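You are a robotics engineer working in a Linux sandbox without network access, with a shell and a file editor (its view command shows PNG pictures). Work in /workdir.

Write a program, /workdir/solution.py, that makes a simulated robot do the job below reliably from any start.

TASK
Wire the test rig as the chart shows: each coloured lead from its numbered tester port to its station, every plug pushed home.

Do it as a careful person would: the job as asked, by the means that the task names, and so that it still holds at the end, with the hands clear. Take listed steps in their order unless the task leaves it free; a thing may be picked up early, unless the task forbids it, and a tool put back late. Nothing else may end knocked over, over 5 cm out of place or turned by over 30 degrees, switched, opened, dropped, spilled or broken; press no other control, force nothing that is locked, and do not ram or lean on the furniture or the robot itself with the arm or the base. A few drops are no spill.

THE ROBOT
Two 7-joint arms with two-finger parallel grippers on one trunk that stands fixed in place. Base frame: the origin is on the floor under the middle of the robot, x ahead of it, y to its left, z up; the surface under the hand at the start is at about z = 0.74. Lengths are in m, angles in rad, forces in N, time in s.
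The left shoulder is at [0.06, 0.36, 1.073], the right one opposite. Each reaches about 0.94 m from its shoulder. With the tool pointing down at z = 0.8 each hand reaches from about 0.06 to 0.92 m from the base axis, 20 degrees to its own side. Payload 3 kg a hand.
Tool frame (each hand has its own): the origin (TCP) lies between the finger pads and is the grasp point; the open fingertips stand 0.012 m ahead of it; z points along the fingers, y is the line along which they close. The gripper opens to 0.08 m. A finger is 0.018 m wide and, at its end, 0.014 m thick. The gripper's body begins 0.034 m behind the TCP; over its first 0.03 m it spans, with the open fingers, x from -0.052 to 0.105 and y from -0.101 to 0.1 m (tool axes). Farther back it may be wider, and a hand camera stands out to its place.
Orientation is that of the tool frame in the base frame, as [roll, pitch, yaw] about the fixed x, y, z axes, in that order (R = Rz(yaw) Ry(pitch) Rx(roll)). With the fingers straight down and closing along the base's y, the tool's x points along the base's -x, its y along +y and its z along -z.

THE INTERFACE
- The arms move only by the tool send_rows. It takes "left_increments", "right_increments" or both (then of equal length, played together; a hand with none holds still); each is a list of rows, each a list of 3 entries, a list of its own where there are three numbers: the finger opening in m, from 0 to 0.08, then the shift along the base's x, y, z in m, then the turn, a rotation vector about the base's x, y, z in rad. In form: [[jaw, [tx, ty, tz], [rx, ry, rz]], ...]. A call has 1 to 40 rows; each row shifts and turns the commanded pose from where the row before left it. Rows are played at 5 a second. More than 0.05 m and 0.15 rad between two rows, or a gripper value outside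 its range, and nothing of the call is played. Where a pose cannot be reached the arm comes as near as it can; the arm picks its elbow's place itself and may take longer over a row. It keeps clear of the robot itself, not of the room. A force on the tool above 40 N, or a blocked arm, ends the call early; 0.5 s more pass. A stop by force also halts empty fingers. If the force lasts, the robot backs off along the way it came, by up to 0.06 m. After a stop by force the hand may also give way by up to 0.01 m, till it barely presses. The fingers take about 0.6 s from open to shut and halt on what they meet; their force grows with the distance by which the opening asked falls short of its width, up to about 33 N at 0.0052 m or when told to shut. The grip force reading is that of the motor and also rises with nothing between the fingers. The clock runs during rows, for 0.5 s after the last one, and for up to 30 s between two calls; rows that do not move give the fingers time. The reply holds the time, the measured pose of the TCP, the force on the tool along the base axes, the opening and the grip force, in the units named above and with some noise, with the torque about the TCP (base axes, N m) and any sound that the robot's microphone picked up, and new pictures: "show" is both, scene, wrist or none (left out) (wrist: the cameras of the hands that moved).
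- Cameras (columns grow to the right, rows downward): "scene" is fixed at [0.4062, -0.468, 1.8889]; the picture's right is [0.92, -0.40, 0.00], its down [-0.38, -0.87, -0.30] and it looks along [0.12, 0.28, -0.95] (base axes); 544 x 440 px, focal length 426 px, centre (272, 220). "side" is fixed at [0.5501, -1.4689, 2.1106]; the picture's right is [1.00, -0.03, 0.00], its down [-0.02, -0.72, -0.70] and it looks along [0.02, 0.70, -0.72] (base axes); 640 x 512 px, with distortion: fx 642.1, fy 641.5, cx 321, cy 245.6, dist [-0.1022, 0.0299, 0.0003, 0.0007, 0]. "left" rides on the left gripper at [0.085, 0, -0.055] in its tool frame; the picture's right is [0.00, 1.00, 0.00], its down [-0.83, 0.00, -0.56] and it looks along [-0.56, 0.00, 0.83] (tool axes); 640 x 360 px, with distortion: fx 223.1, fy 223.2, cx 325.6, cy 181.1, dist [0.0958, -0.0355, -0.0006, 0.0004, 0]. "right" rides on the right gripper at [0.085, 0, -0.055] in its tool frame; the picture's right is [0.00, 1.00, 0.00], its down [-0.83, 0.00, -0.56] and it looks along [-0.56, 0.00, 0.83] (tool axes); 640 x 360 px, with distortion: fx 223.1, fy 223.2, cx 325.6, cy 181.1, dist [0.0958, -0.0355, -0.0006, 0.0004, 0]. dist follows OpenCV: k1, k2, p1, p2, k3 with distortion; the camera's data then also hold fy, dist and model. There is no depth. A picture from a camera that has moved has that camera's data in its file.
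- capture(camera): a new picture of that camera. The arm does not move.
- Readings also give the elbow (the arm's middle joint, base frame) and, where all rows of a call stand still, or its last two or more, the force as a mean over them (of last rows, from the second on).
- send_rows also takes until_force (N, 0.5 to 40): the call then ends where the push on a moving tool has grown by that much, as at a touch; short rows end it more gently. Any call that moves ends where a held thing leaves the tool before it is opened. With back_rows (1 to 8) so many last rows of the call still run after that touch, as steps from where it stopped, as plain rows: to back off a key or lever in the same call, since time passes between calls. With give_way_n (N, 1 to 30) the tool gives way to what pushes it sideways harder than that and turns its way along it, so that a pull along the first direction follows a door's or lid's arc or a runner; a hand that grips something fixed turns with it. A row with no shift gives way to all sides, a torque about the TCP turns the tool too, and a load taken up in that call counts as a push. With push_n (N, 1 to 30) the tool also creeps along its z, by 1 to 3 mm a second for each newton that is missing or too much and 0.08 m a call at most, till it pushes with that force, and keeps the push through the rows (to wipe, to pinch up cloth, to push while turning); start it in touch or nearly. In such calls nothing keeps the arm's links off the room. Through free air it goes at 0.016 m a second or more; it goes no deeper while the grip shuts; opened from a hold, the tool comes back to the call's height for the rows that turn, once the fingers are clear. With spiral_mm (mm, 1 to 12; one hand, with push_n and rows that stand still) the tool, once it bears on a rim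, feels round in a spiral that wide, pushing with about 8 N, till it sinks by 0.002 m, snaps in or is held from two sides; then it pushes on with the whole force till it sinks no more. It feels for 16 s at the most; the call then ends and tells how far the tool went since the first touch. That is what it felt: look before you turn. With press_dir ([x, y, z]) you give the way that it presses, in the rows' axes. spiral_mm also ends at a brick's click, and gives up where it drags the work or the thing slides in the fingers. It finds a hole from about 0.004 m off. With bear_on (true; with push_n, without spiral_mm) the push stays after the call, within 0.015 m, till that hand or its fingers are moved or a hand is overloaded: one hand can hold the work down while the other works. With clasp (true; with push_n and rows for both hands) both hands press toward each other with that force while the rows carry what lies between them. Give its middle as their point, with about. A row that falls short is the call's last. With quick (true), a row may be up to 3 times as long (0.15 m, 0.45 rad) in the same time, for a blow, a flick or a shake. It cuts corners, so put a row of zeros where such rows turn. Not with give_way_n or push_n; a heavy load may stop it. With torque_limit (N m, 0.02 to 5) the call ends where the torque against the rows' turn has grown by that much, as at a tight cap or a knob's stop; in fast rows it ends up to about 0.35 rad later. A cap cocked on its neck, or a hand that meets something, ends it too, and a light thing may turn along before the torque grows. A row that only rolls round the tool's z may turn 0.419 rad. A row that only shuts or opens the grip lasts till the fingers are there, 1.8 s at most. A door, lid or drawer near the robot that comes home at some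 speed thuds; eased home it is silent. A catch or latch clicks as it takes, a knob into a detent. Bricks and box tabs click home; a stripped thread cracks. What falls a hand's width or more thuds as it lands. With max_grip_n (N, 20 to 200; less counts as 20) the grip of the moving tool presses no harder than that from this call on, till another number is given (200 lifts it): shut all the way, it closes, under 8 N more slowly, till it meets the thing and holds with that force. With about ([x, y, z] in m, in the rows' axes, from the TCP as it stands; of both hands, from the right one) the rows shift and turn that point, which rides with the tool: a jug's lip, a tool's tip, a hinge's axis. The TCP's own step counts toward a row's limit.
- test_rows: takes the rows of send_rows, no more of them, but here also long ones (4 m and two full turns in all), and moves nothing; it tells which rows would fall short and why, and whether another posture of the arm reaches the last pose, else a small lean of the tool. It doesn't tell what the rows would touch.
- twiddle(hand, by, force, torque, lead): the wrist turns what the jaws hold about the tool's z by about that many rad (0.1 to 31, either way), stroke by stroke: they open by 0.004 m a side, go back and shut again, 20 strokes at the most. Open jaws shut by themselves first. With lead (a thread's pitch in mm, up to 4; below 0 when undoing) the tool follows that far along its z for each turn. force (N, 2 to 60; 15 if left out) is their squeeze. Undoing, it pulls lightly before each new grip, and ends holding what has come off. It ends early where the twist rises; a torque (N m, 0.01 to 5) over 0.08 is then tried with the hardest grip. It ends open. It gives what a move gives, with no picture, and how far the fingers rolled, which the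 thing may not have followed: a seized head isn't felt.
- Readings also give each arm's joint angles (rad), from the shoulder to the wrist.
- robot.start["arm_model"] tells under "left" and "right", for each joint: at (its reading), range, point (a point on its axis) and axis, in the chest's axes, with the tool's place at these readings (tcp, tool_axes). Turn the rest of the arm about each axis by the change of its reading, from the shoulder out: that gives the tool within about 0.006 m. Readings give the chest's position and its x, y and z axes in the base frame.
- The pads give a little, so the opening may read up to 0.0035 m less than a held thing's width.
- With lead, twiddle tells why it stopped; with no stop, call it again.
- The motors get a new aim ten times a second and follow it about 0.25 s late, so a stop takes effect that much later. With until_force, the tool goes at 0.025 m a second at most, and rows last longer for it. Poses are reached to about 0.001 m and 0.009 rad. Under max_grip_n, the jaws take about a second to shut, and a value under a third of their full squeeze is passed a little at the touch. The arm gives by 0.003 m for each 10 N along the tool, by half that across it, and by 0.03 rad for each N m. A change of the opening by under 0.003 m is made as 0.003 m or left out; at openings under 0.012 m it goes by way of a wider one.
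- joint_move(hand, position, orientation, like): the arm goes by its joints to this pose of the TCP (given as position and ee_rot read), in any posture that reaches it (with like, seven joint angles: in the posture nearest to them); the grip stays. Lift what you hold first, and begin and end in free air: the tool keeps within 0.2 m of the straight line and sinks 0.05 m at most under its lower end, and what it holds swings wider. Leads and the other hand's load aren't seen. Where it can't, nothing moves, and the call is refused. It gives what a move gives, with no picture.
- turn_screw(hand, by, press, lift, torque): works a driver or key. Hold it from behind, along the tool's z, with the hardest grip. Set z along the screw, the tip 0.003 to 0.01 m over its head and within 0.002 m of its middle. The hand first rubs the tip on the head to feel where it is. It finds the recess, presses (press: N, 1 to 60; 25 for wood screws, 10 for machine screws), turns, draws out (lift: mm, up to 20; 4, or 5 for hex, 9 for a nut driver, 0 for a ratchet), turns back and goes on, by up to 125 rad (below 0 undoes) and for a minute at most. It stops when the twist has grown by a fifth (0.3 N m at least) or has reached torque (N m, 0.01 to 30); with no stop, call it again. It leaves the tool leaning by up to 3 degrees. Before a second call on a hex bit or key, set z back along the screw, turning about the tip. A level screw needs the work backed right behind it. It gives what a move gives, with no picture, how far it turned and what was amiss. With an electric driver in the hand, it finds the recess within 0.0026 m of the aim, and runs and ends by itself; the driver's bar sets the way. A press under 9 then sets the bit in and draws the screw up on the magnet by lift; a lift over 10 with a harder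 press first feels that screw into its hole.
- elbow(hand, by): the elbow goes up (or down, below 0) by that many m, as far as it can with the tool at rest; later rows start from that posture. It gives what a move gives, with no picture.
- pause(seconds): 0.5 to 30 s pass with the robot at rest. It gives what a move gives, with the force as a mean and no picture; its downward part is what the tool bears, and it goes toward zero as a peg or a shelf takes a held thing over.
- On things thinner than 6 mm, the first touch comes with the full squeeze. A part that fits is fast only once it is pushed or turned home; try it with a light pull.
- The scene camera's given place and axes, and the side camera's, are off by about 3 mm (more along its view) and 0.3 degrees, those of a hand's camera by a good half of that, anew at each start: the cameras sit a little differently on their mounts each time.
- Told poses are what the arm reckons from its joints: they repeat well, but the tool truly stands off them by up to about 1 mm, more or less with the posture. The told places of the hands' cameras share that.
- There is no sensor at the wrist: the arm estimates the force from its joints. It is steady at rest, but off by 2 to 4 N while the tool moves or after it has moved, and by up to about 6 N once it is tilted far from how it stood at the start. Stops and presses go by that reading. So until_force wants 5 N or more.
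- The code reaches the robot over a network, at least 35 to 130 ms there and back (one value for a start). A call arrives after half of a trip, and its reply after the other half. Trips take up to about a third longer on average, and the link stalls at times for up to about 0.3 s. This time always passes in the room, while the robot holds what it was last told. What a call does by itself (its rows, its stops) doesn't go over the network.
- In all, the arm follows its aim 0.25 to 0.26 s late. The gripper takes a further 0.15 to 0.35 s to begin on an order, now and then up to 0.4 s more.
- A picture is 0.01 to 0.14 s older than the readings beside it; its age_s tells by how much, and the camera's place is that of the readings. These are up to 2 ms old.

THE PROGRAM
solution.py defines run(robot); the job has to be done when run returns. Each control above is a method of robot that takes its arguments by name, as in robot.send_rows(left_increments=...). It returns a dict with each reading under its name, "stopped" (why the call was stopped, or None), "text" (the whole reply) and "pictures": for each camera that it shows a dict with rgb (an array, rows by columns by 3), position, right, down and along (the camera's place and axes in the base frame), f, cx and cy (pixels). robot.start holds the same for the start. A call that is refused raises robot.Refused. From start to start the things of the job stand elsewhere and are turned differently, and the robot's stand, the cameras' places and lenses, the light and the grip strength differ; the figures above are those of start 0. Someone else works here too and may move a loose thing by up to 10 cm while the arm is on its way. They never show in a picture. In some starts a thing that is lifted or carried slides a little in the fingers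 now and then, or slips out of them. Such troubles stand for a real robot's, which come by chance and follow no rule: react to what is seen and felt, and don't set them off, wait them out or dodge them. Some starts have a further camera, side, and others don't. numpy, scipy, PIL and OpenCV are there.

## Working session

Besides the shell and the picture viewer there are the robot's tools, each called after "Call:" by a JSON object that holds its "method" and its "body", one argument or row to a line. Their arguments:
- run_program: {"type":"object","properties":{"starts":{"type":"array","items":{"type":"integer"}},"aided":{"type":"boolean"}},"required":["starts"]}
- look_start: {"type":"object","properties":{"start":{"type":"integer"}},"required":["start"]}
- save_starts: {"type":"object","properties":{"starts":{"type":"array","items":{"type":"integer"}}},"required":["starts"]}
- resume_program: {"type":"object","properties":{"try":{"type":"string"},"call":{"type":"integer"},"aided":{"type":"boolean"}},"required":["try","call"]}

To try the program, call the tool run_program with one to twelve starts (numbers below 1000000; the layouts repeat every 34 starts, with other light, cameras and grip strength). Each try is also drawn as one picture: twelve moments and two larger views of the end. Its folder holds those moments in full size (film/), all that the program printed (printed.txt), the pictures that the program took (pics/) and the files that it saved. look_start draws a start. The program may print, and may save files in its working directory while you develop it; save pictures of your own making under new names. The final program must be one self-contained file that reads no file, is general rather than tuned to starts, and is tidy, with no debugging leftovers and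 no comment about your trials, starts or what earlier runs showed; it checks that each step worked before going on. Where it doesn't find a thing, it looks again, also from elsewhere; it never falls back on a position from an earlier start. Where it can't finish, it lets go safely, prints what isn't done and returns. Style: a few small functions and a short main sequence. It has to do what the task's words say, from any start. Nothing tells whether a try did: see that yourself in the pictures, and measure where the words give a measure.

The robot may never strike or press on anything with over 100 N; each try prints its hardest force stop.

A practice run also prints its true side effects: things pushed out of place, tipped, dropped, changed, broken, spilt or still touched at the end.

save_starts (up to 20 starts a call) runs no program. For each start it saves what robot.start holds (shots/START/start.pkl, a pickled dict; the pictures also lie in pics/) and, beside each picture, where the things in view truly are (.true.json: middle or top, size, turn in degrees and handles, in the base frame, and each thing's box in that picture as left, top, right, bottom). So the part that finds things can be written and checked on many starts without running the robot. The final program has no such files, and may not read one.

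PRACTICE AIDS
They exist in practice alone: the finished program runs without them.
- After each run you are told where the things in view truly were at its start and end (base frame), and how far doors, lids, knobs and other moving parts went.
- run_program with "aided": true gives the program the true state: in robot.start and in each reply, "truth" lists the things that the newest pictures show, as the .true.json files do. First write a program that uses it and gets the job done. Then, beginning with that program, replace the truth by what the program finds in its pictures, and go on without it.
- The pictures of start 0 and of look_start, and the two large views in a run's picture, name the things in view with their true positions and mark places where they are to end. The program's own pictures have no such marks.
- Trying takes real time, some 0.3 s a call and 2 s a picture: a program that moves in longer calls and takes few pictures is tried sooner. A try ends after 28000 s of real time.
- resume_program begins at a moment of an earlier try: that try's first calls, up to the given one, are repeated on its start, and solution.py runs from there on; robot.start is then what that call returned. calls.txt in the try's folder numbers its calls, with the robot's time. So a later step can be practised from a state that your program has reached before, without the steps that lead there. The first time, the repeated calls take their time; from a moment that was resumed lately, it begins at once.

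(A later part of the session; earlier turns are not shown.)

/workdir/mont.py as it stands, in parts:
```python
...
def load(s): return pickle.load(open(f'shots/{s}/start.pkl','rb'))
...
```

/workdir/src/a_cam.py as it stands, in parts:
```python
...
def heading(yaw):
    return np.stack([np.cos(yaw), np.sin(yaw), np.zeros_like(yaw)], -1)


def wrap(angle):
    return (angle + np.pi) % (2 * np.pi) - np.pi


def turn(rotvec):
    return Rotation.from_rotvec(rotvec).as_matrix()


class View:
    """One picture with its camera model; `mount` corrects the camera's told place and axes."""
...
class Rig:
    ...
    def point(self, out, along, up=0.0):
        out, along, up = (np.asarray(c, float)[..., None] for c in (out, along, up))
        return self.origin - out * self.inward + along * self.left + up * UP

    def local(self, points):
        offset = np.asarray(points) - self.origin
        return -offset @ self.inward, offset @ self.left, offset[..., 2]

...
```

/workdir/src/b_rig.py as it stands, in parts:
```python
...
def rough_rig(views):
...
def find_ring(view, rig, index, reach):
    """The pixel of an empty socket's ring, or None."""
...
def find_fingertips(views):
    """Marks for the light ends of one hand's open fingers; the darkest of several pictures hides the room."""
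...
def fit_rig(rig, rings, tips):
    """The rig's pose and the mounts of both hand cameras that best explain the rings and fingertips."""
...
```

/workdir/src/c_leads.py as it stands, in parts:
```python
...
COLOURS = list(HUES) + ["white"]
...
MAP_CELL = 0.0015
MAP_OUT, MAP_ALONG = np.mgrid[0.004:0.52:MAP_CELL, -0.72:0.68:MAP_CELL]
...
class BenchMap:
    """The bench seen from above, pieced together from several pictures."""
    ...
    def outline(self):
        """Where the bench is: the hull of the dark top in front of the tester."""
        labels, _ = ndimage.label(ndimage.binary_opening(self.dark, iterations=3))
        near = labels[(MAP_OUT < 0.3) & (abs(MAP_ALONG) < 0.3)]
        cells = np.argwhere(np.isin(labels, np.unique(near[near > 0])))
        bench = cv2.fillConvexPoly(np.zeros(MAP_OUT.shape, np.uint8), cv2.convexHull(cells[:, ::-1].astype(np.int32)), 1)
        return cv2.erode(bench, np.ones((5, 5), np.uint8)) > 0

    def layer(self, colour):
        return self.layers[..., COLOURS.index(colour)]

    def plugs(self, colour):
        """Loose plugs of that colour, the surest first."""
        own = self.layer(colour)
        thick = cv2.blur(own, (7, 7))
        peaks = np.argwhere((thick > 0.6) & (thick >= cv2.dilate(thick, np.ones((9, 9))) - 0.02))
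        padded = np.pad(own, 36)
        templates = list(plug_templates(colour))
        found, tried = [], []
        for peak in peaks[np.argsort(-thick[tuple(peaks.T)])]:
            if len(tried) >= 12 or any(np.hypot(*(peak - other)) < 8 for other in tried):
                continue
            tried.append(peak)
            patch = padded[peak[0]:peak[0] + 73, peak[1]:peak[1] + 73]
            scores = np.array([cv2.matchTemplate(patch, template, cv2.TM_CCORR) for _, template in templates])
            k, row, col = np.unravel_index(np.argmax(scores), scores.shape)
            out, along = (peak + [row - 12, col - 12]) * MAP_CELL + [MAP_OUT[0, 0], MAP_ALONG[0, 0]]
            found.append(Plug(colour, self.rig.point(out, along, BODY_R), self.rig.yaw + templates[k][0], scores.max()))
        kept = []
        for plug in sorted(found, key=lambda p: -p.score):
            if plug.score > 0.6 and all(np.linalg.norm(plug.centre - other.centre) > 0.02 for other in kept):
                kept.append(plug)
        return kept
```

```bash
cd /workdir; cat lib0.py tl.py show.py t3.py; ls runs | tail -30; cat shots/0/pics/*scene*.true.json | head -c 3000
```

```text
import numpy as np, pickle
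from scipy.spatial.transform import Rotation as Rot
DOWN=np.array([[-1.,0,0],[0,1,0],[0,0,-1]])
def tool(yaw=0.,lean=0.):
    return Rot.from_euler('z',yaw).as_matrix()@Rot.from_euler('y',-lean).as_matrix()@DOWN
class B:
    def __init__(s,robot):
        s.r=robot; s.last=robot.start; s.jaw={'left':.08,'right':.08}; s.log=[]
    def pose(s,h):
        return np.array(s.last[h+'_position']),Rot.from_euler('xyz',s.last[h+'_ee_rot']).as_matrix()
    def go(s,h,p=None,R=None,jaw=None,step=.04,show='none',tag='',**kw):
        p0,R0=s.pose(h)
        p=p0 if p is None else np.array(p,float); R=R0 if R is None else R
        if jaw is not None: s.jaw[h]=jaw
        rv=Rot.from_matrix(R@R0.T).as_rotvec()
        n=max(1,int(np.ceil(max(np.linalg.norm(p-p0)/step,np.linalg.norm(rv)/.13))))
        rows=[[s.jaw[h],((p-p0)/n).tolist(),(rv/n).tolist()]]*n
        s.last=s.r.send_rows(**{h+'_increments':rows},show=show,**kw)
        p1,R1=s.pose(h)
        print(tag,h,'t',s.last['time_s'],'err',np.round((p1-p)*1e3,1),np.round(Rot.from_matrix(R1@R.T).as_rotvec(),3),'F',s.last[h+'_wrist_force'],'w',s.last[h+'_gripper_width'],s.last[h+'_gripper_force'],s.last['stopped'])
        return s.last
    def cap(s,c):
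        r=s.r.capture(camera=c); s.log.append((c,r['pictures'][c],{k:v for k,v in r.items() if k!='pictures'})); return r
    def save(s):
        pickle.dump(s.log,open('log.pkl','wb'))
import pickle,time,glob
exec(''.join(open(f).read() for f in sorted(glob.glob('src/[a-d]_*.py'))))
from show import mont
def views(s):
    L=pickle.load(open(f'runs/007_start{s}/log.pkl','rb'))
    return [View(l[1],l[0],(np.array(l[2][l[0]+'_position']),Rotation.from_euler('xyz',l[2][l[0]+'_ee_rot']).as_matrix())) for l in L[:16]],L
PAL=np.array([[255,40,40],[255,140,20],[240,220,0],[30,200,60],[50,110,255],[170,70,240],[255,255,255]],float)
def drawmap(M,plugs=()):
    im=(M.layers@PAL+M.seen[...,None]*25+M.dark[...,None]*15).clip(0,255).astype(np.uint8)
    im=np.ascontiguousarray(im[:,::-1]); W=im.shape[1]
    def px(o,u): return (int(round(W-1-(u-MAP_ALONG[0,0])/MAP_CELL)),int(round((o-MAP_OUT[0,0])/MAP_CELL)))
    for u in SOCKETS: cv2.line(im,px(.004,u),px(.02,u),(0,255,255),2)
    for o in (.1,.2,.3,.4): cv2.line(im,px(o,-.72),px(o,.68),(0,70,70),1)
    for p in plugs:
        o,u,_=M.rig.local(p.centre); o2,u2,_=M.rig.local(p.centre+heading(p.yaw)*.04)
        cv2.line(im,px(o,u),px(o2,u2),(0,255,255),1); cv2.putText(im,'%d'%(p.score*100),px(o-.012,u+.012),0,.4,(200,200,200))
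    return im
def calibrated(s):
    V,L=views(s); p,m=pickle.load(open('rigs.pkl','rb'))[s]
    for v in V: v.remount(m[v.hand])
    return V,L,Rig(*p)
import sys,pickle,numpy as np,cv2
def mont(ims,cols,out,scale=1):
    ims=[cv2.resize(i,None,fx=scale,fy=scale,interpolation=cv2.INTER_CUBIC) for i in ims]
    h=max(i.shape[0] for i in ims); w=max(i.shape[1] for i in ims)
    rows=(len(ims)+cols-1)//cols
    M=np.zeros((rows*h,cols*w,3),np.uint8)
    for k,i in enumerate(ims):
        if i.ndim==2: i=np.dstack([i]*3)
        M[k//cols*h:k//cols*h+i.shape[0],k%cols*w:k%cols*w+i.shape[1]]=i
    cv2.imwrite(out,M[...,::-1])
exec(open('tl.py').read())
ims=[]
for s in range(12):
    V,L,rig=calibrated(s); t=time.time()
    M=BenchMap(V[2:10],rig); b=M.outline(); M.layers*=b[...,None]; t1=time.time()
    P=[p for c in COLOURS for p in M.plugs(c)]
    print(s,len(P),round(t1-t,1),round(time.time()-t1,1),'bench',MAP_OUT[b].max().round(3),MAP_ALONG[b].min().round(3),MAP_ALONG[b].max().round(3),'out',sorted(int(rig.local(p.centre)[0]*1e3) for p in P))
    ims.append(drawmap(M,P)[:300,50:-50])
mont(ims,2,'v/a.png',1)
003_start0
004_start0
005_start0
006_start0
007_start0
007_start1
007_start10
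007_start11
007_start2
007_start3
007_start4
007_start5
007_start6
007_start7
007_start8
007_start9
008_start0
{"time_s": 0.0, "things": [{"name": "red lead", "centre": [0.471, -0.27, 0.743], "corners": [[0.48, -0.099, 0.747], [0.48, -0.099, 0.747], [0.461, -0.441, 0.747], [0.461, -0.441, 0.747]], "top_z": 0.747, "box": [243, 218, 254, 236]}, {"name": "red plug", "centre": [0.481, -0.078, 0.747], "size": [0.014, 0.014, 0.046], "yaw": 3.0, "tilt": 90, "foot_top_z": [0.74, 0.754], "box": [237, 204, 245, 218]}, {"name": "red plug", "centre": [0.46, -0.461, 0.747], "size": [0.014, 0.014, 0.046], "yaw": 171.0, "tilt": 90, "foot_top_z": [0.74, 0.754], "box": [287, 338, 295, 352]}, {"name": "white lead", "centre": [0.53, -0.406, 0.743], "corners": [[0.557, -0.237, 0.747], [0.557, -0.237, 0.747], [0.502, -0.575, 0.747], [0.502, -0.575, 0.747]], "top_z": 0.747, "box": [288, 251, 324, 378]}, {"name": "white plug", "centre": [0.56, -0.217, 0.747], "size": [0.014, 0.014, 0.046], "yaw": -5.0, "tilt": 90, "foot_top_z": [0.74, 0.754], "box": [283, 236, 290, 251]}, {"name": "white plug", "centre": [0.499, -0.596, 0.747], "size": [0.014, 0.014, 0.046], "yaw": 162.0, "tilt": 90, "foot_top_z": [0.74, 0.754], "box": [323, 378, 331, 397]}, {"name": "blue lead", "centre": [0.589, 0.14, 0.743], "corners": [[0.591, -0.031, 0.747], [0.586, 0.311, 0.747], [0.586, 0.311, 0.747], [0.591, -0.031, 0.747]], "top_z": 0.747, "box": [224, 90, 269, 182]}, {"name": "blue plug", "centre": [0.586, 0.332, 0.747], "size": [0.014, 0.014, 0.046], "yaw": 8.0, "tilt": 90, "foot_top_z": [0.74, 0.754], "box": [218, 79, 225, 90]}, {"name": "blue plug", "centre": [0.591, -0.052, 0.747], "size": [0.014, 0.014, 0.046], "yaw": 169.0, "tilt": 90, "foot_top_z": [0.74, 0.754], "box": [269, 181, 277, 195]}, {"name": "green lead",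 "centre": [0.62, -0.454, 0.743], "corners": [[0.625, -0.283, 0.747], [0.625, -0.283, 0.747], [0.614, -0.625, 0.747], [0.614, -0.625, 0.747]], "top_z": 0.747, "box": [318, 256, 373, 379]}, {"name": "green plug", "centre": [0.626, -0.262, 0.747], "size": [0.014, 0.014, 0.046], "yaw": 2.0, "tilt": 90, "foot_top_z": [0.74, 0.754], "box": [311, 241, 319, 257]}, {"name": "green plug", "centre": [0.613, -0.645, 0.747], "size": [0.014, 0.014, 0.046], "yaw": 170.0, "tilt": 90, "foot_top_z": [0.74, 0.754], "box": [372, 378, 381, 396]}, {"name": "orange lead", "centre": [0.639, -0.35, 0.743], "corners": [[0.645, -0.18, 0.747], [0.645, -0.18, 0.747], [0.631, -0.521, 0.747], [0.631, -0.521, 0.747]], "top_z": 0.747, "box": [308, 220, 360, 337]}, {"name": "orange plug", "centre": [0.646, -0.159, 0.747], "size": [0.014, 0.014, 0.046], "yaw": 1.0, "tilt": 90, "foot_top_z": [0.74, 0.754], "box": [302, 206, 310, 221]}, {"name": "orange plug", "centre": [0.63, -0.542, 0.747], "size": [0.014, 0.014, 0.046], "yaw": 170.0, "tilt": 90, "foot_top_z": [0.74, 0.754], "box": [359, 336, 368, 354]}, {"name": "yellow lead", "centre": [0.502, 0.008, 0.743], "corners": [[0.511, -0.162, 0.747], [0.491, 0.179, 0.747], [0.491, 0.179, 0.747], [0.511, -0.162, 0.747]], "top_z": 0.747, "box": [211, 136, 262, 233]}]}
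```

View /workdir/v/a.png

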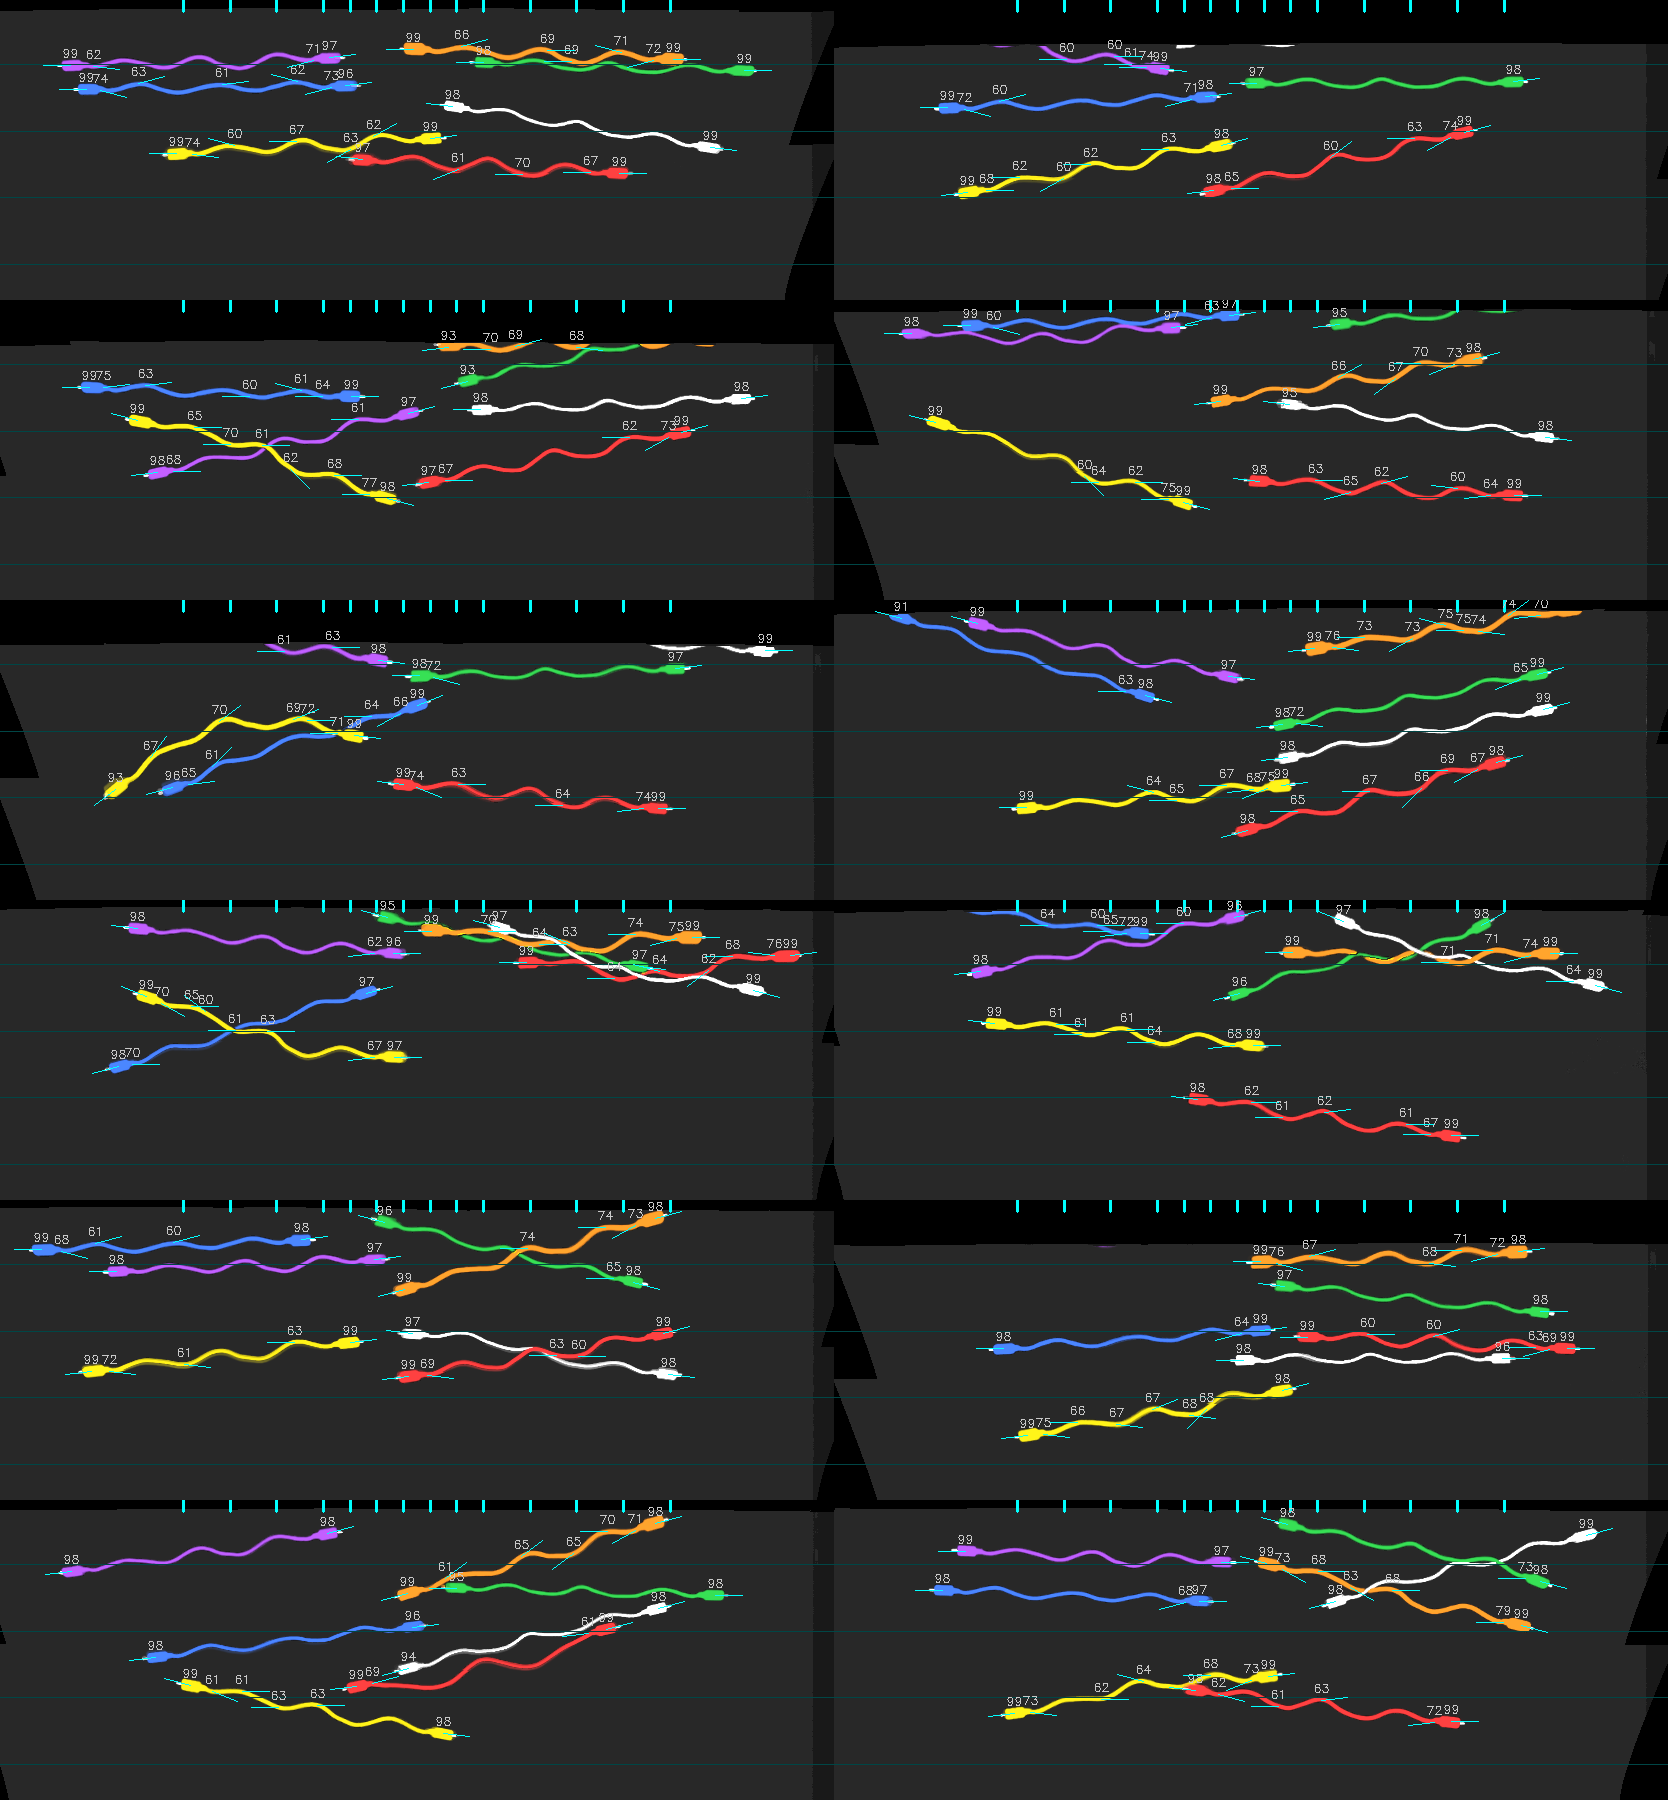

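View /workdir/start0/pics/000_side.png

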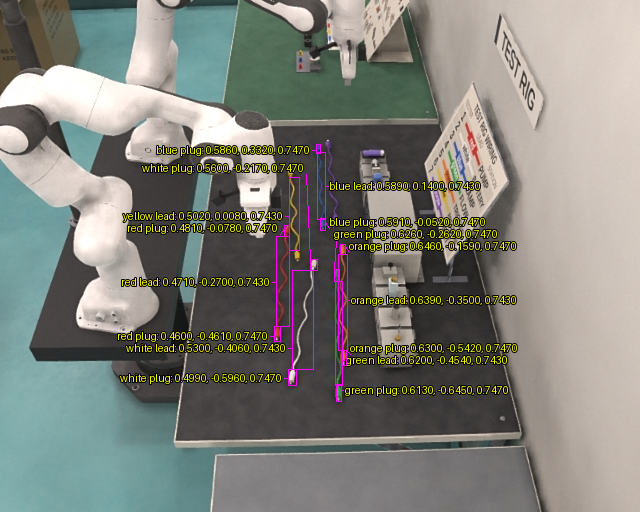

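```bash
cd /workdir; cat t_rig.py; python -c "
import pickle
d=pickle.load(open('shots/0/start.pkl','rb'))
print(d.keys())
import json
print(json.dumps(d['arm_model']['left'],default=str)[:2000])
L=pickle.load(open('runs/007_start0/log.pkl','rb'))
print(L[3][2]); print(L[3][1].keys())
"; cat solution.py; cat runs/008_start0/printed.txt | head -50
```

```text
exec(open('tl.py').read())
from geo import ray
rigs={}; T=[]
for s in range(12):
    V,L=views(s)
    r=rough_rig([V[10],V[11],V[12],V[13]])
    vs=[V[i] for i in (10,11,12,13,6,7)]
    rings=[(v,i,p) for v in vs for i in range(14) if (p:=find_ring(v,r,i,.012)) is not None]
    tips=[]
    for h in (0,1):
        t=find_fingertips(V[h:12:2]); tips+=t; row=[]
        for v,tip,pix in t:
            d=v.tool[1].T@ray(L[h][1],pix); o=v.tool[1].T@(v.position-v.tool[0]); q=o+d*(.009-o[0])/d[0]; row+=[q[1],q[2]]
        T.append(row)
    r2,m=fit_rig(r,rings,tips)
    res=np.array([v.project(r2.socket(i))-p for v,i,p in rings])
    print(s,np.round(r2.origin,4),round(np.degrees(r2.yaw),2),len(rings),len({i for _,i,_ in rings}),res.std(0).round(2),np.round(m['left']*1e3,1),np.round(m['right']*1e3,1))
    rigs[s]=(list(r2.origin)+[r2.yaw],m)
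print([len(t) for t in T]); T=np.array([t for t in T if len(t)==4])*1e3; print(T.mean(0),T.std(0))
pickle.dump(rigs,open('rigs.pkl','wb'))
dict_keys(['stopped', 'text', 'time_s', 'left_position', 'left_ee_rot', 'left_wrist_force', 'left_torque', 'left_gripper_width', 'left_gripper_force', 'left_joint angles', 'left_elbow', 'right_position', 'right_ee_rot', 'right_wrist_force', 'right_torque', 'right_gripper_width', 'right_gripper_force', 'right_joint angles', 'right_elbow', 'chest position', 'chest axes', 'pictures', 'arm_model'])
{"at": [0.20961, 0.23143, 0.09425, 1.58825, -0.02199, 1.32366, 0.30631], "range": [[-2.86234, 2.86234], [-1.72788, 1.72788], [-2.86234, 2.86234], [0.10472, 3.03687], [-2.86234, 2.86234], [-0.57596, 3.12414], [-3.64774, 2.07694]], "point": [[0.06, 0.36, 0.0], [0.06, 0.36, 0.0], [0.1309, 0.3449, 0.3076], [0.2075, 0.3207, 0.2887], [0.5822, 0.2038, 0.2745], [0.5822, 0.2038, 0.2745], [0.666, 0.1773, 0.1674]], "axis": [[0.0, 0.0, -1.0], [0.2081, 0.9781, 0.0], [-0.2244, 0.0477, -0.9733], [0.2968, 0.9547, -0.0216], [-0.9241, 0.2929, 0.2454], [0.3021, 0.9533, -0.0003], [0.0008, 0.0001, 1.0]], "slides": [false, false, false, false, false, false, false], "tcp": [0.6659, 0.1772, 0.0674], "tool_axes": [[-1.0, 0.0005, 0.0008], [0.0005, 1.0, -0.0001], [-0.0008, -0.0001, -1.0]]}
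{'stopped': None, 'text': "time_s: 4.5\nleft_position: [0.4195, 0.2497, 0.9201]\nleft_ee_rot: [-3.141, -0.3, 3.14]\nleft_wrist_force: [-0.2, 0.6, -1.1]\nleft_torque: [-0.15, 0.11, 0.16]\nleft_gripper_width: 0.08\nleft_gripper_force: 0.1\nleft_joint angles: [0.208, -0.101, 0.059, 2.581, 0.103, 0.955, 0.194]\nleft_elbow: [0.108, 0.345, 1.396]\nright_position: [0.4196, -0.4003, 0.92]\nright_ee_rot: [3.142, -0.297, 3.141]\nright_wrist_force: [1.4, 0.5, 0.4]\nright_torque: [0.19, 0.3, 0.1]\nright_gripper_width: 0.08\nright_gripper_force: 0.0\nright_joint angles: [-0.051, -0.14, -0.051, 2.623, -0.045, 0.951, -0.068]\nright_elbow: [0.0979, -0.3658, 1.3971]\nleft joints allow a turn about the tool's z of: [3.84, -1.92]\nright joints allow a turn about the tool's z of: [2.094, -3.665]\nchest position: [0.0, -0.0002, 1.0729]\nchest axes: [[1.0, 0.0, -0.0001], [0.0, 1.0, 0.0], [0.0001, 0.0, 1.0]]", 'time_s': 4.5, 'left_position': [0.4195, 0.2497, 0.9201], 'left_ee_rot': [-3.141, -0.3, 3.14], 'left_wrist_force': [-0.2, 0.6, -1.1], 'left_torque': [-0.15, 0.11, 0.16], 'left_gripper_width': 0.08, 'left_gripper_force': 0.1, 'left_joint angles': [0.208, -0.101, 0.059, 2.581, 0.103, 0.955, 0.194], 'left_elbow': [0.108, 0.345, 1.396], 'right_position': [0.4196, -0.4003, 0.92], 'right_ee_rot': [3.142, -0.297, 3.141], 'right_wrist_force': [1.4, 0.5, 0.4], 'right_torque': [0.19, 0.3, 0.1], 'right_gripper_width': 0.08, 'right_gripper_force': 0.0, 'right_joint angles': [-0.051, -0.14, -0.051, 2.623, -0.045, 0.951, -0.068], 'right_elbow': [0.0979, -0.3658, 1.3971], "left joints allow a turn about the tool's z of": [3.84, -1.92], "right joints allow a turn about the tool's z of": [2.094, -3.665], 'chest position': [0.0, -0.0002, 1.0729], 'chest axes': [[1.0, 0.0, -0.0001], [0.0, 1.0, 0.0], [0.0001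, 0.0, 1.0]], 'truth': [{'name': 'red lead', 'centre': [0.471, -0.27, 0.743], 'corners': [[0.48, -0.099, 0.747], [0.48, -0.099, 0.747], [0.461, -0.441, 0.747], [0.461, -0.441, 0.747]], 'top_z': 0.747}, {'name': 'red plug', 'centre': [0.481, -0.078, 0.747], 'size': [0.014, 0.014, 0.046], 'yaw': 3.0, 'tilt': 90, 'foot_top_z': [0.74, 0.754]}, {'name': 'red plug', 'centre': [0.46, -0.461, 0.747], 'size': [0.014, 0.014, 0.046], 'yaw': 171.0, 'tilt': 90, 'foot_top_z': [0.74, 0.754]}, {'name': 'white lead', 'centre': [0.53, -0.406, 0.743], 'corners': [[0.557, -0.237, 0.747], [0.557, -0.237, 0.747], [0.502, -0.575, 0.747], [0.502, -0.575, 0.747]], 'top_z': 0.747}, {'name': 'white plug', 'centre': [0.56, -0.217, 0.747], 'size': [0.014, 0.014, 0.046], 'yaw': -5.0, 'tilt': 90, 'foot_top_z': [0.74, 0.754]}, {'name': 'white plug', 'centre': [0.499, -0.596, 0.747], 'size': [0.014, 0.014, 0.046], 'yaw': 162.0, 'tilt': 90, 'foot_top_z': [0.74, 0.754]}, {'name': 'blue lead', 'centre': [0.589, 0.14, 0.743], 'corners': [[0.591, -0.031, 0.747], [0.586, 0.311, 0.747], [0.586, 0.311, 0.747], [0.591, -0.031, 0.747]], 'top_z': 0.747}, {'name': 'blue plug', 'centre': [0.586, 0.332, 0.747], 'size': [0.014, 0.014, 0.046], 'yaw': 8.0, 'tilt': 90, 'foot_top_z': [0.74, 0.754]}, {'name': 'blue plug', 'centre': [0.591, -0.052, 0.747], 'size': [0.014, 0.014, 0.046], 'yaw': 169.0, 'tilt': 90, 'foot_top_z': [0.74, 0.754]}, {'name': 'green lead', 'centre': [0.62, -0.454, 0.743], 'corners': [[0.625, -0.283, 0.747], [0.625, -0.283, 0.747], [0.614, -0.625, 0.747], [0.614, -0.625, 0.747]], 'top_z': 0.747}, {'name': 'green plug', 'centre': [0.626, -0.262, 0.747], 'size': [0.014, 0.014, 0.046], 'yaw': 2.0, 'tilt': 90, 'foot_top_z': [0.74, 0.754]}, {'name': 'green plug', 'centre': [0.613, -0.645, 0.747], 'size':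 [0.014, 0.014, 0.046], 'yaw': 170.0, 'tilt': 90, 'foot_top_z': [0.74, 0.754]}, {'name': 'orange lead', 'centre': [0.639, -0.35, 0.743], 'corners': [[0.645, -0.18, 0.747], [0.645, -0.18, 0.747], [0.631, -0.521, 0.747], [0.631, -0.521, 0.747]], 'top_z': 0.747}, {'name': 'orange plug', 'centre': [0.646, -0.159, 0.747], 'size': [0.014, 0.014, 0.046], 'yaw': 1.0, 'tilt': 90, 'foot_top_z': [0.74, 0.754]}, {'name': 'orange plug', 'centre': [0.63, -0.542, 0.747], 'size': [0.014, 0.014, 0.046], 'yaw': 170.0, 'tilt': 90, 'foot_top_z': [0.74, 0.754]}, {'name': 'yellow lead', 'centre': [0.502, 0.008, 0.743], 'corners': [[0.511, -0.162, 0.747], [0.491, 0.179, 0.747], [0.491, 0.179, 0.747], [0.511, -0.162, 0.747]], 'top_z': 0.747}]}
dict_keys(['position', 'right', 'down', 'along', 'f', 'cx', 'cy', 'fy', 'dist', 'model', 'age_s', 'rgb'])
import numpy as np, pickle
from scipy.spatial.transform import Rotation as Rot
DOWN=np.array([[-1.,0,0],[0,1,0],[0,0,-1]])
def tool(yaw=0.,lean=0.):
    return Rot.from_euler('z',yaw).as_matrix()@Rot.from_euler('y',-lean).as_matrix()@DOWN
class B:
    def __init__(s,robot):
        s.r=robot; s.last=robot.start; s.jaw={'left':.08,'right':.08}; s.log=[]
    def pose(s,h):
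        return np.array(s.last[h+'_position']),Rot.from_euler('xyz',s.last[h+'_ee_rot']).as_matrix()
    def go(s,h,p=None,R=None,jaw=None,step=.04,show='none',tag='',**kw):
        p0,R0=s.pose(h)
        p=p0 if p is None else np.array(p,float); R=R0 if R is None else R
        if jaw is not None: s.jaw[h]=jaw
        rv=Rot.from_matrix(R@R0.T).as_rotvec()
        n=max(1,int(np.ceil(max(np.linalg.norm(p-p0)/step,np.linalg.norm(rv)/.13))))
        rows=[[s.jaw[h],((p-p0)/n).tolist(),(rv/n).tolist()]]*n
        s.last=s.r.send_rows(**{h+'_increments':rows},show=show,**kw)
        p1,R1=s.pose(h)
        print(tag,h,'t',s.last['time_s'],'err',np.round((p1-p)*1e3,1),np.round(Rot.from_matrix(R1@R.T).as_rotvec(),3),'F',s.last[h+'_wrist_force'],'w',s.last[h+'_gripper_width'],s.last[h+'_gripper_force'],s.last['stopped'])
        return s.last
    def cap(s,c):
        r=s.r.capture(camera=c); s.log.append((c,r['pictures'][c],{k:v for k,v in r.items() if k!='pictures'})); return r
    def save(s):
        pickle.dump(s.log,open('log.pkl','wb'))
import sys
def run(robot):
    sys.stdout=open('out.txt','w')
    b=B(robot); h='right'; TH=np.radians(30); b.jaw[h]=0.; R=tool(0,TH)
    S=np.array([.722,-.14,.78+.0095])
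    for dy,dz in [(0,0),(1.5,0),(-1.5,0),(2.5,0),(-2.5,0),(3.5,0),(-3.5,0),(0,1.5),(0,-1.5),(0,2.5),(0,-2.5),(0,3.5),(0,-3.5),(5,0)]:
        o=np.array([0,dy,dz])*1e-3
        b.go(h,S+o+[-.039,0,0],R,tag='  back')
        p,_=b.pose(h)
        r=robot.send_rows(right_increments=[[0,[.001,0,0],[0,0,0]]]*12,until_force=7); b.last=r
        print((dy,dz),'from',np.round((p-S)*1e3,1),'to',np.round((b.pose(h)[0]-S)*1e3,1),r.get('heard'),(r['stopped'] or '')[:20],r['time_s'])
    o=np.array([0,3,3])*1e-3
    b.go(h,S+o+[-.037,0,0],R)
    r=robot.send_rows(right_increments=[[0,[0,0,0],[0,0,0]]]*5,push_n=18,spiral_mm=6,press_dir=[1,0,0]); b.last=r
    print(np.round((b.pose(h)[0]-S)*1e3,1),r['text'])
    sys.stdout.flush()
```

```bash
cd /workdir; mkdir -p exp; cat > src/d_arm.py <<'EOF'


DOWN = np.diag([-1.0, 1.0, -1.0])
OPEN = 0.08


class Trouble(Exception):
    """A step did not go as planned; the bench has to be looked at again."""


def pose(position, yaw, lean):
    """A hand pose: the fingers point down, leaning by `lean` toward the heading `yaw`."""
    return np.array([*position, yaw, lean], float)


def orientation(at):
    return turn(at[3] * UP) @ turn([0, -at[4], 0]) @ DOWN


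def shifted(at, ahead=0.0, up=0.0, lean=None):
    return pose(at[:3] + ahead * heading(at[3]) + up * UP, at[3], at[4] if lean is None else lean)


class Arm:
    def __init__(self, robot, name):
        self.robot, self.name = robot, name
        self.side = 1 if name == "left" else -1
        self.jaw, self.mount = OPEN, np.zeros(6)
        self.pose = np.zeros(5)
        self.note(robot.start)

    def note(self, reply):
        self.reply = reply
        self.axes = Rotation.from_euler("xyz", self.reading("ee_rot")).as_matrix()
        yaw = np.arctan2(-self.axes[0, 1], self.axes[1, 1])
        self.pose = pose(self.reading("position"), self.pose[3] + wrap(yaw - self.pose[3]), -np.arcsin(self.axes[2, 0]))

    def reading(self, name):
        return np.array(self.reply[f"{self.name}_{name}"])

    def rows(self, poses, step, twist):
        path = [self.pose]
        for goal in poses:
            way = goal - path[-1]
            count = int(max(np.linalg.norm(way[:3]) / step, np.linalg.norm(way[3:]) / twist)) + 1
            path += list(np.linspace(path[-1], goal, count + 1)[1:])
        axes = [self.axes] + [orientation(at) for at in path[1:]]
        return [[self.jaw, (b - a)[:3].tolist(), Rotation.from_matrix(new @ old.T).as_rotvec().tolist()]
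                for a, b, old, new in zip(path, path[1:], axes, axes[1:])]

    def send(self, rows, **options):
        self.note(self.robot.send_rows(**{f"{self.name}_increments": rows}, **options))

    def rest(self, rows=1, **options):
        self.send([[self.jaw, [0, 0, 0], [0, 0, 0]]] * rows, **options)

    def grip(self, opening):
        self.jaw = opening
        self.rest(3)
        return float(self.reading("gripper_width"))

    def reaches(self, *poses):
        reply = self.robot.test_rows(**{f"{self.name}_increments": self.rows(poses, 1.0, 1.5)})
        return not any("fall short" in key for key in reply)

    def move(self, *poses, step=0.045, **options):
        """Go through the poses; tells whether the last one was reached."""
        rows = self.rows(poses, step, 0.12)
        for first in range(0, len(rows), 40):
            self.send(rows[first:first + 40], **options)
            if self.reply["stopped"]:
                return False
        miss = abs(self.pose - poses[-1])
        return miss[:3].max() < 0.006 and miss[3:].max() < 0.05

    def go(self, *poses, **options):
        if not self.move(*poses, **options):
            raise Trouble(self.reply["stopped"] or "the arm fell short")

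    def look(self):
        self.rest(show="wrist")
        return View(self.reply["pictures"][self.name], self.name, (self.pose[:3], self.axes), self.mount)
EOF
cat > src/e_survey.py <<'EOF'


def park_pose(arm):
    return pose([0.36, 0.42 * arm.side, 1.06], 0, 0)


def tour(arm, poses):
    """One picture from each pose, then back out of the other arm's way."""
    views = []
    for at in poses:
        arm.move(at)
        views.append(arm.look())
    arm.move(park_pose(arm))
    return views


def find_rig(arms):
    """Finds the socket row, and with its rings calibrates both hand cameras."""
    far = []
    for arm in arms:
        arm.move(park_pose(arm))
    for reach in (0.5, 0.58, 0.42):
        far += [view for arm in arms for view in tour(arm, [pose([reach, 0.2 * arm.side - 0.07, 0.96], 0, 0.4)])]
        rig = rough_rig(far)
        stands = ((0.17, 0.26, 0.15, 0.4), (0.17, 0.06, 0.15, 0.4), (0.32, 0.2, 0.12, 0.2))
        near = {arm: tour(arm, [pose(rig.point(out, along * arm.side, up), rig.yaw, lean) for out, along, up, lean in stands])
                for arm in arms}
        rings = [(view, index, find_ring(view, rig, index, 0.012))
                 for views in near.values() for view in views for index in range(len(SOCKETS))]
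        rings = [ring for ring in rings if ring[2] is not None]
        if len({index for _, index, _ in rings}) >= 12:
            rig, mounts = fit_rig(rig, rings, [tip for views in near.values() for tip in find_fingertips(views)])
            for arm in arms:
                arm.mount = mounts[arm.name]
            return rig
    raise Trouble("the test rig was not found")
EOF
cat > exp/dbg.py <<'EOF'


import sys, pickle, time
LOG = {'views': [], 'maps': []}
PAL=np.array([[255,40,40],[255,140,20],[240,220,0],[30,200,60],[50,110,255],[170,70,240],[255,255,255]],float)
def drawmap(M,plugs=()):
    im=(M.layers@PAL+M.seen[...,None]*25+M.dark[...,None]*15).clip(0,255).astype(np.uint8)
    im=np.ascontiguousarray(im[:,::-1]); W=im.shape[1]
    def px(o,u): return (int(round(W-1-(u-MAP_ALONG[0,0])/MAP_CELL)),int(round((o-MAP_OUT[0,0])/MAP_CELL)))
    for u in SOCKETS: cv2.line(im,px(.004,u),px(.012,u),(0,255,255),2)
    for o in (.1,.2,.3,.4): cv2.line(im,px(o,-.72),px(o,.68),(0,70,70),1)
    for p in plugs:
        o,u,_=M.rig.local(p.centre); o2,u2,_=M.rig.local(p.centre+heading(p.yaw)*.04)
        cv2.line(im,px(o,u),px(o2,u2),(0,255,255),1); cv2.putText(im,'%d'%(p.score*100),px(o-.012,u+.012),0,.4,(200,200,200))
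    return im
def savemap(M,name,plugs=None):
    if plugs is None: plugs=[p for c in COLOURS for p in M.plugs(c)]
    im=drawmap(M,plugs); cv2.putText(im,name,(5,im.shape[0]-8),0,.5,(255,255,255))
    cv2.imwrite('map%02d.png'%len(LOG['maps']),im[...,::-1]); LOG['maps'].append(name)
_look=Arm.look
def look(self):
    v=_look(self); LOG['views'].append((self.name,self.reply['pictures'][self.name],v.tool,self.mount.copy(),self.reply['time_s'],self.reply.get('truth'))); return v
Arm.look=look
_move=Arm.move
def move(self,*poses,**kw):
    ok=_move(self,*poses,**kw)
    print('   move',self.name,'t',self.reply['time_s'],np.round(poses[-1],3),'err',np.round((self.pose-poses[-1])*1e3,1),'F',self.reading('wrist_force'),'w',self.reading('gripper_width'),'q',np.round(self.reading('joint angles'),1),self.reply['stopped'] or '',self.reply.get('heard',''))
    return ok
Arm.move=move
_run=run
def run(robot):
    out=sys.stdout; sys.stdout=open('out.txt','w',buffering=1); t=time.time()
    np.set_printoptions(suppress=True,linewidth=200)
    try: _run(robot)
    except Exception:
        import traceback; traceback.print_exc(file=sys.stdout); print(traceback.format_exc()[-300:],file=out)
    finally:
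        pickle.dump(LOG,open('log.pkl','wb')); print('real',time.time()-t); sys.stdout.flush(); sys.stdout=out
EOF
cat > exp/rake.py <<'EOF'


def survey(arms, rig, stands, lean):
    views=[v for arm in arms for v in tour(arm,[pose(rig.point(o,a*arm.side-.02,u),rig.yaw,lean) for o,a,u in stands])]
    M=BenchMap(views,rig); M.layers*=M.outline()[...,None]
    return M
def tipz(lean): return TABLE_Z+.012*np.cos(lean)+.009*np.sin(lean)+.0004
def run(robot):
    arms=[Arm(robot,'left'),Arm(robot,'right')]
    rig=find_rig(arms); print('rig',rig.origin,rig.yaw,arms[0].mount,arms[1].mount); LOG['rig']=(*rig.origin,rig.yaw)
    S=[(.25,.12,.36),(.25,.38,.36)]
    M=survey(arms,rig,S,-.15); savemap(M,'start')
    for arm in arms:
        cols=['blue','purple','yellow'] if arm.side>0 else ['red','white','green','orange']
        c=min(cols,key=lambda c:np.mean(MAP_OUT[M.layer(c)>.5]))
        m=M.layer(c)>.5; mid=np.median(MAP_ALONG[m])
        cand=np.argwhere(m&(abs(MAP_ALONG-mid)<.04)); k=tuple(cand[np.argmax(cand[:,0])])
        o,a=max(.026,MAP_OUT[k]-.016),MAP_ALONG[k]
        print('rake',c,o,a)
        arm.grip(0.); L=np.radians(30)
        p=lambda o,lean,up=0.: pose(np.r_[rig.point(o,a)[:2],tipz(lean)+.001+up],rig.yaw,lean)
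        arm.move(p(o+.05,L,.13),p(o+.03,L,.02),p(o,L,.02))
        arm.move(p(o,L),step=.005,until_force=6)
        arm.move(p(o+.06,.15),step=.015)
        arm.move(p(.28,.15),step=.025)
        arm.move(p(.27,.15,.1)); arm.grip(.08); arm.move(park_pose(arm))
    M=survey(arms,rig,S,-.15); savemap(M,'raked')
    print(robot.test_rows(left_increments=[[.08,[.1,0,0],[0,0,1.]]]))
    print(robot.test_rows(left_increments=[[.08,[.9,0,0],[0,0,1.]]]))
    print(robot.test_rows(left_increments=[[.08,[0,0,0],[0,0,3.]]]))
EOF
sed -i 's/if plug.score > 0.6 and/if plug.score > 0.83 and/' src/c_leads.py
cat > build.sh <<'EOF'
#!/bin/bash
cd /workdir; cat src/*.py "$@" > solution.py; python -c "import ast;ast.parse(open('solution.py').read())"; wc -l solution.py
EOF
chmod +x build.sh; ./build.sh exp/rake.py exp/dbg.py
```

```text
479 solution.py
```

Call:
{"method": "run_program", "body": {
  "starts": [1,3,6,7],
  "aided": true
}}

```text
start 1: the program ran to its end; ended at 104 s after 61 calls; force stops 0; side effects: none; picture: runs/009_start1/film.png
truly, at the start (base frame, m): red lead middle [0.527, -0.241, 0.743]; red plug middle [0.484, -0.055, 0.747], turned 19.0 degrees; red plug middle [0.57, -0.428, 0.747], turned -173.0 degrees; white lead middle [0.717, -0.203, 0.743]; white plug middle [0.706, -0.012, 0.747], turned 15.0 degrees; white plug middle [0.74, -0.394, 0.747], turned 174.0 degrees; blue lead middle [0.617, 0.15, 0.743]; blue plug middle [0.608, 0.341, 0.747], turned 9.0 degrees; blue plug middle [0.624, -0.042, 0.747], turned 170.0 degrees; green lead middle [0.646, -0.31, 0.743]; green plug middle [0.645, -0.119, 0.747], turned 4.0 degrees; green plug middle [0.646, -0.502, 0.747], turned 172.0 degrees; orange lead middle [0.729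, -0.388, 0.744]; orange plug middle [0.724, -0.196, 0.747], turned 3.0 degrees; orange plug middle [0.741, -0.58, 0.747], turned 177.0 degrees; yellow lead middle [0.518, 0.124, 0.743]
truly, at the end (base frame, m): red lead middle [0.487, -0.243, 0.743]; red plug middle [0.484, -0.055, 0.747], turned 113.0 degrees; red plug middle [0.51, -0.424, 0.747], turned -141.0 degrees; white lead middle [0.624, -0.236, 0.743]; white plug middle [0.691, -0.073, 0.747], turned 150.0 degrees; white plug middle [0.693, -0.371, 0.747], turned -116.0 degrees; blue lead middle [0.523, 0.152, 0.743]; blue plug middle [0.581, 0.3, 0.747], turned -52.0 degrees; blue plug middle [0.604, -0.001, 0.747], turned 42.0 degrees; green lead middle [0.529, -0.314, 0.743]; green plug middle [0.619, -0.166, 0.747], turned -45.0 degrees; green plug middle [0.584, -0.455, 0.747], turned -119.0 degrees; orange lead middle [0.534, -0.394, 0.748]; orange plug middle [0.609, -0.283, 0.747], turned 113.0 degrees; orange plug middle [0.645, -0.489, 0.747], turned 76.0 degrees; yellow lead middle [0.499, 0.122, 0.743]

start 3: the program ran to its end; ended at 106 s after 61 calls; force stops 0; side effects: none; picture: runs/009_start3/film.png
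truly, at the start (base frame, m): red lead middle [0.438, -0.212, 0.743]; red plug middle [0.448, -0.02, 0.747], turned 2.0 degrees; red plug middle [0.426, -0.403, 0.747], turned 171.0 degrees; white lead middle [0.54, -0.259, 0.743]; white plug middle [0.564, -0.069, 0.747], turned -3.0 degrees; white plug middle [0.515, -0.45, 0.747], turned 164.0 degrees; blue lead middle [0.69, 0.215, 0.743]; blue plug middle [0.682, 0.406, 0.747], turned 8.0 degrees; blue plug middle [0.696, 0.023, 0.747], turned 175.0 degrees; green lead middle [0.706, -0.336, 0.743]; green plug middle [0.683, -0.146, 0.747], turned 11.0 degrees; green plug middle [0.728, -0.527, 0.747], turned 178.0 degrees; orange lead middle [0.6, -0.153, 0.743]; orange plug middle [0.569, 0.036, 0.747], turned 13.0 degrees; orange plug middle [0.63, -0.343, 0.747], turned -178.0 degrees; yellow lead middle [0.477, 0.274, 0.743]
truly, at the end (base frame, m): red lead middle [0.436, -0.212, 0.743]; red plug middle [0.448, -0.02, 0.747], turned -2.0 degrees; red plug middle [0.426, -0.403, 0.747], turned 179.0 degrees; white lead middle [0.468, -0.26, 0.743]; white plug middle [0.535, -0.092, 0.747], turned -35.0 degrees; white plug middle [0.508, -0.431, 0.747], turned -146.0 degrees; blue lead middle [0.495, 0.223, 0.746]; blue plug middle [0.559, 0.33, 0.747], turned 107.0 degrees; blue plug middle [0.614, 0.125, 0.747], turned 71.0 degrees; green lead middle [0.505, -0.319, 0.743]; green plug middle [0.546, -0.202, 0.747], turned -69.0 degrees; green plug middle [0.634, -0.424, 0.747], turned 66.0 degrees; orange lead middle [0.493, -0.163, 0.745]; orange plug middle [0.571, 0.005, 0.747], turned -14.0 degrees; orange plug middle [0.458, -0.33, 0.747], turned -149.0 degrees; yellow lead middle [0.448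, 0.28, 0.743]

start 6: the program ran to its end; ended at 99 s after 61 calls; force stops 0; side effects: none; picture: runs/009_start6/film.png
truly, at the start (base frame, m): red lead middle [0.617, -0.469, 0.743]; red plug middle [0.625, -0.277, 0.747], turned 9.0 degrees; red plug middle [0.633, -0.661, 0.747], turned 173.0 degrees; white lead middle [0.621, -0.421, 0.746]; white plug middle [0.676, -0.237, 0.747], turned -13.0 degrees; white plug middle [0.584, -0.609, 0.747], turned 165.0 degrees; blue lead middle [0.526, 0.151, 0.743]; blue plug middle [0.47, 0.335, 0.747], turned 13.0 degrees; blue plug middle [0.58, -0.033, 0.747], turned -162.0 degrees; green lead middle [0.657, -0.253, 0.743]; green plug middle [0.693, -0.065, 0.747], turned -8.0 degrees; green plug middle [0.619, -0.441, 0.747], turned -7.0 degrees; orange lead middle [0.66, -0.328, 0.744]; orange plug middle [0.674, -0.136, 0.747], turned -172.0 degrees; orange plug middle [0.661, -0.519, 0.747], turned 177.0 degrees; yellow lead middle [0.518, 0.111, 0.744]
truly, at the end (base frame, m): red lead middle [0.485, -0.452, 0.743]; red plug middle [0.48, -0.289, 0.747], turned -40.0 degrees; red plug middle [0.601, -0.596, 0.747], turned -159.0 degrees; white lead middle [0.473, -0.42, 0.748]; white plug middle [0.557, -0.298, 0.747], turned -65.0 degrees; white plug middle [0.553, -0.56, 0.747], turned -134.0 degrees; blue lead middle [0.45, 0.148, 0.743]; blue plug middle [0.471, 0.333, 0.747], turned 22.0 degrees; blue plug middle [0.502, -0.013, 0.747], turned -123.0 degrees; green lead middle [0.524, -0.286, 0.743]; green plug middle [0.661, -0.157, 0.747], turned -44.0 degrees; green plug middle [0.456, -0.435, 0.748], turned -166.0 degrees; orange lead middle [0.491, -0.339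, 0.747]; orange plug middle [0.605, -0.21, 0.747], turned 132.0 degrees; orange plug middle [0.532, -0.472, 0.747], turned 59.0 degrees; yellow lead middle [0.472, 0.111, 0.744]

start 7: the program ran to its end; ended at 113 s after 61 calls; force stops 0; side effects: none; picture: runs/009_start7/film.png
truly, at the start (base frame, m): red lead middle [0.393, -0.17, 0.743]; red plug middle [0.421, 0.02, 0.747], turned -3.0 degrees; red plug middle [0.365, -0.36, 0.747], turned 166.0 degrees; white lead middle [0.633, -0.385, 0.745]; white plug middle [0.687, -0.202, 0.747], turned 157.0 degrees; white plug middle [0.592, -0.571, 0.747], turned -15.0 degrees; blue lead middle [0.7, 0.296, 0.743]; blue plug middle [0.735, 0.484, 0.747], turned -6.0 degrees; blue plug middle [0.669, 0.106, 0.747], turned 21.0 degrees; green lead middle [0.629, -0.223, 0.746]; green plug middle [0.579, -0.04, 0.747], turned 17.0 degrees; green plug middle [0.681, -0.406, 0.747], turned -152.0 degrees; orange lead middle [0.637, -0.315, 0.745]; orange plug middle [0.641, -0.126, 0.747], turned -180.0 degrees; orange plug middle [0.639, -0.506, 0.747], turned 0.0 degrees; yellow lead middle [0.519, 0.13, 0.743]
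truly, at the end (base frame, m): red lead middle [0.393, -0.17, 0.743]; red plug middle [0.421, 0.02, 0.747], turned -3.0 degrees; red plug middle [0.365, -0.36, 0.747], turned 166.0 degrees; white lead middle [0.484, -0.388, 0.745]; white plug middle [0.587, -0.273, 0.747], turned 111.0 degrees; white plug middle [0.549, -0.524, 0.747], turned 54.0 degrees; blue lead middle [0.503, 0.271, 0.745]; blue plug middle [0.645, 0.375, 0.747], turned -63.0 degrees; blue plug middle [0.509, 0.142, 0.747], turned -116.0 degrees; green lead middle [0.526, -0.245, 0.748]; green plug middle [0.578, -0.067, 0.747], turned -14.0 degrees; green plug middle [0.55, -0.397, 0.747], turned -119.0 degrees; orange lead middle [0.489, -0.329, 0.745]; orange plug middle [0.598, -0.188, 0.747], turned 130.0 degrees; orange plug middle [0.512, -0.475, 0.747], turned 59.0 degrees; yellow lead middle [0.456, 0.133, 0.743]
```

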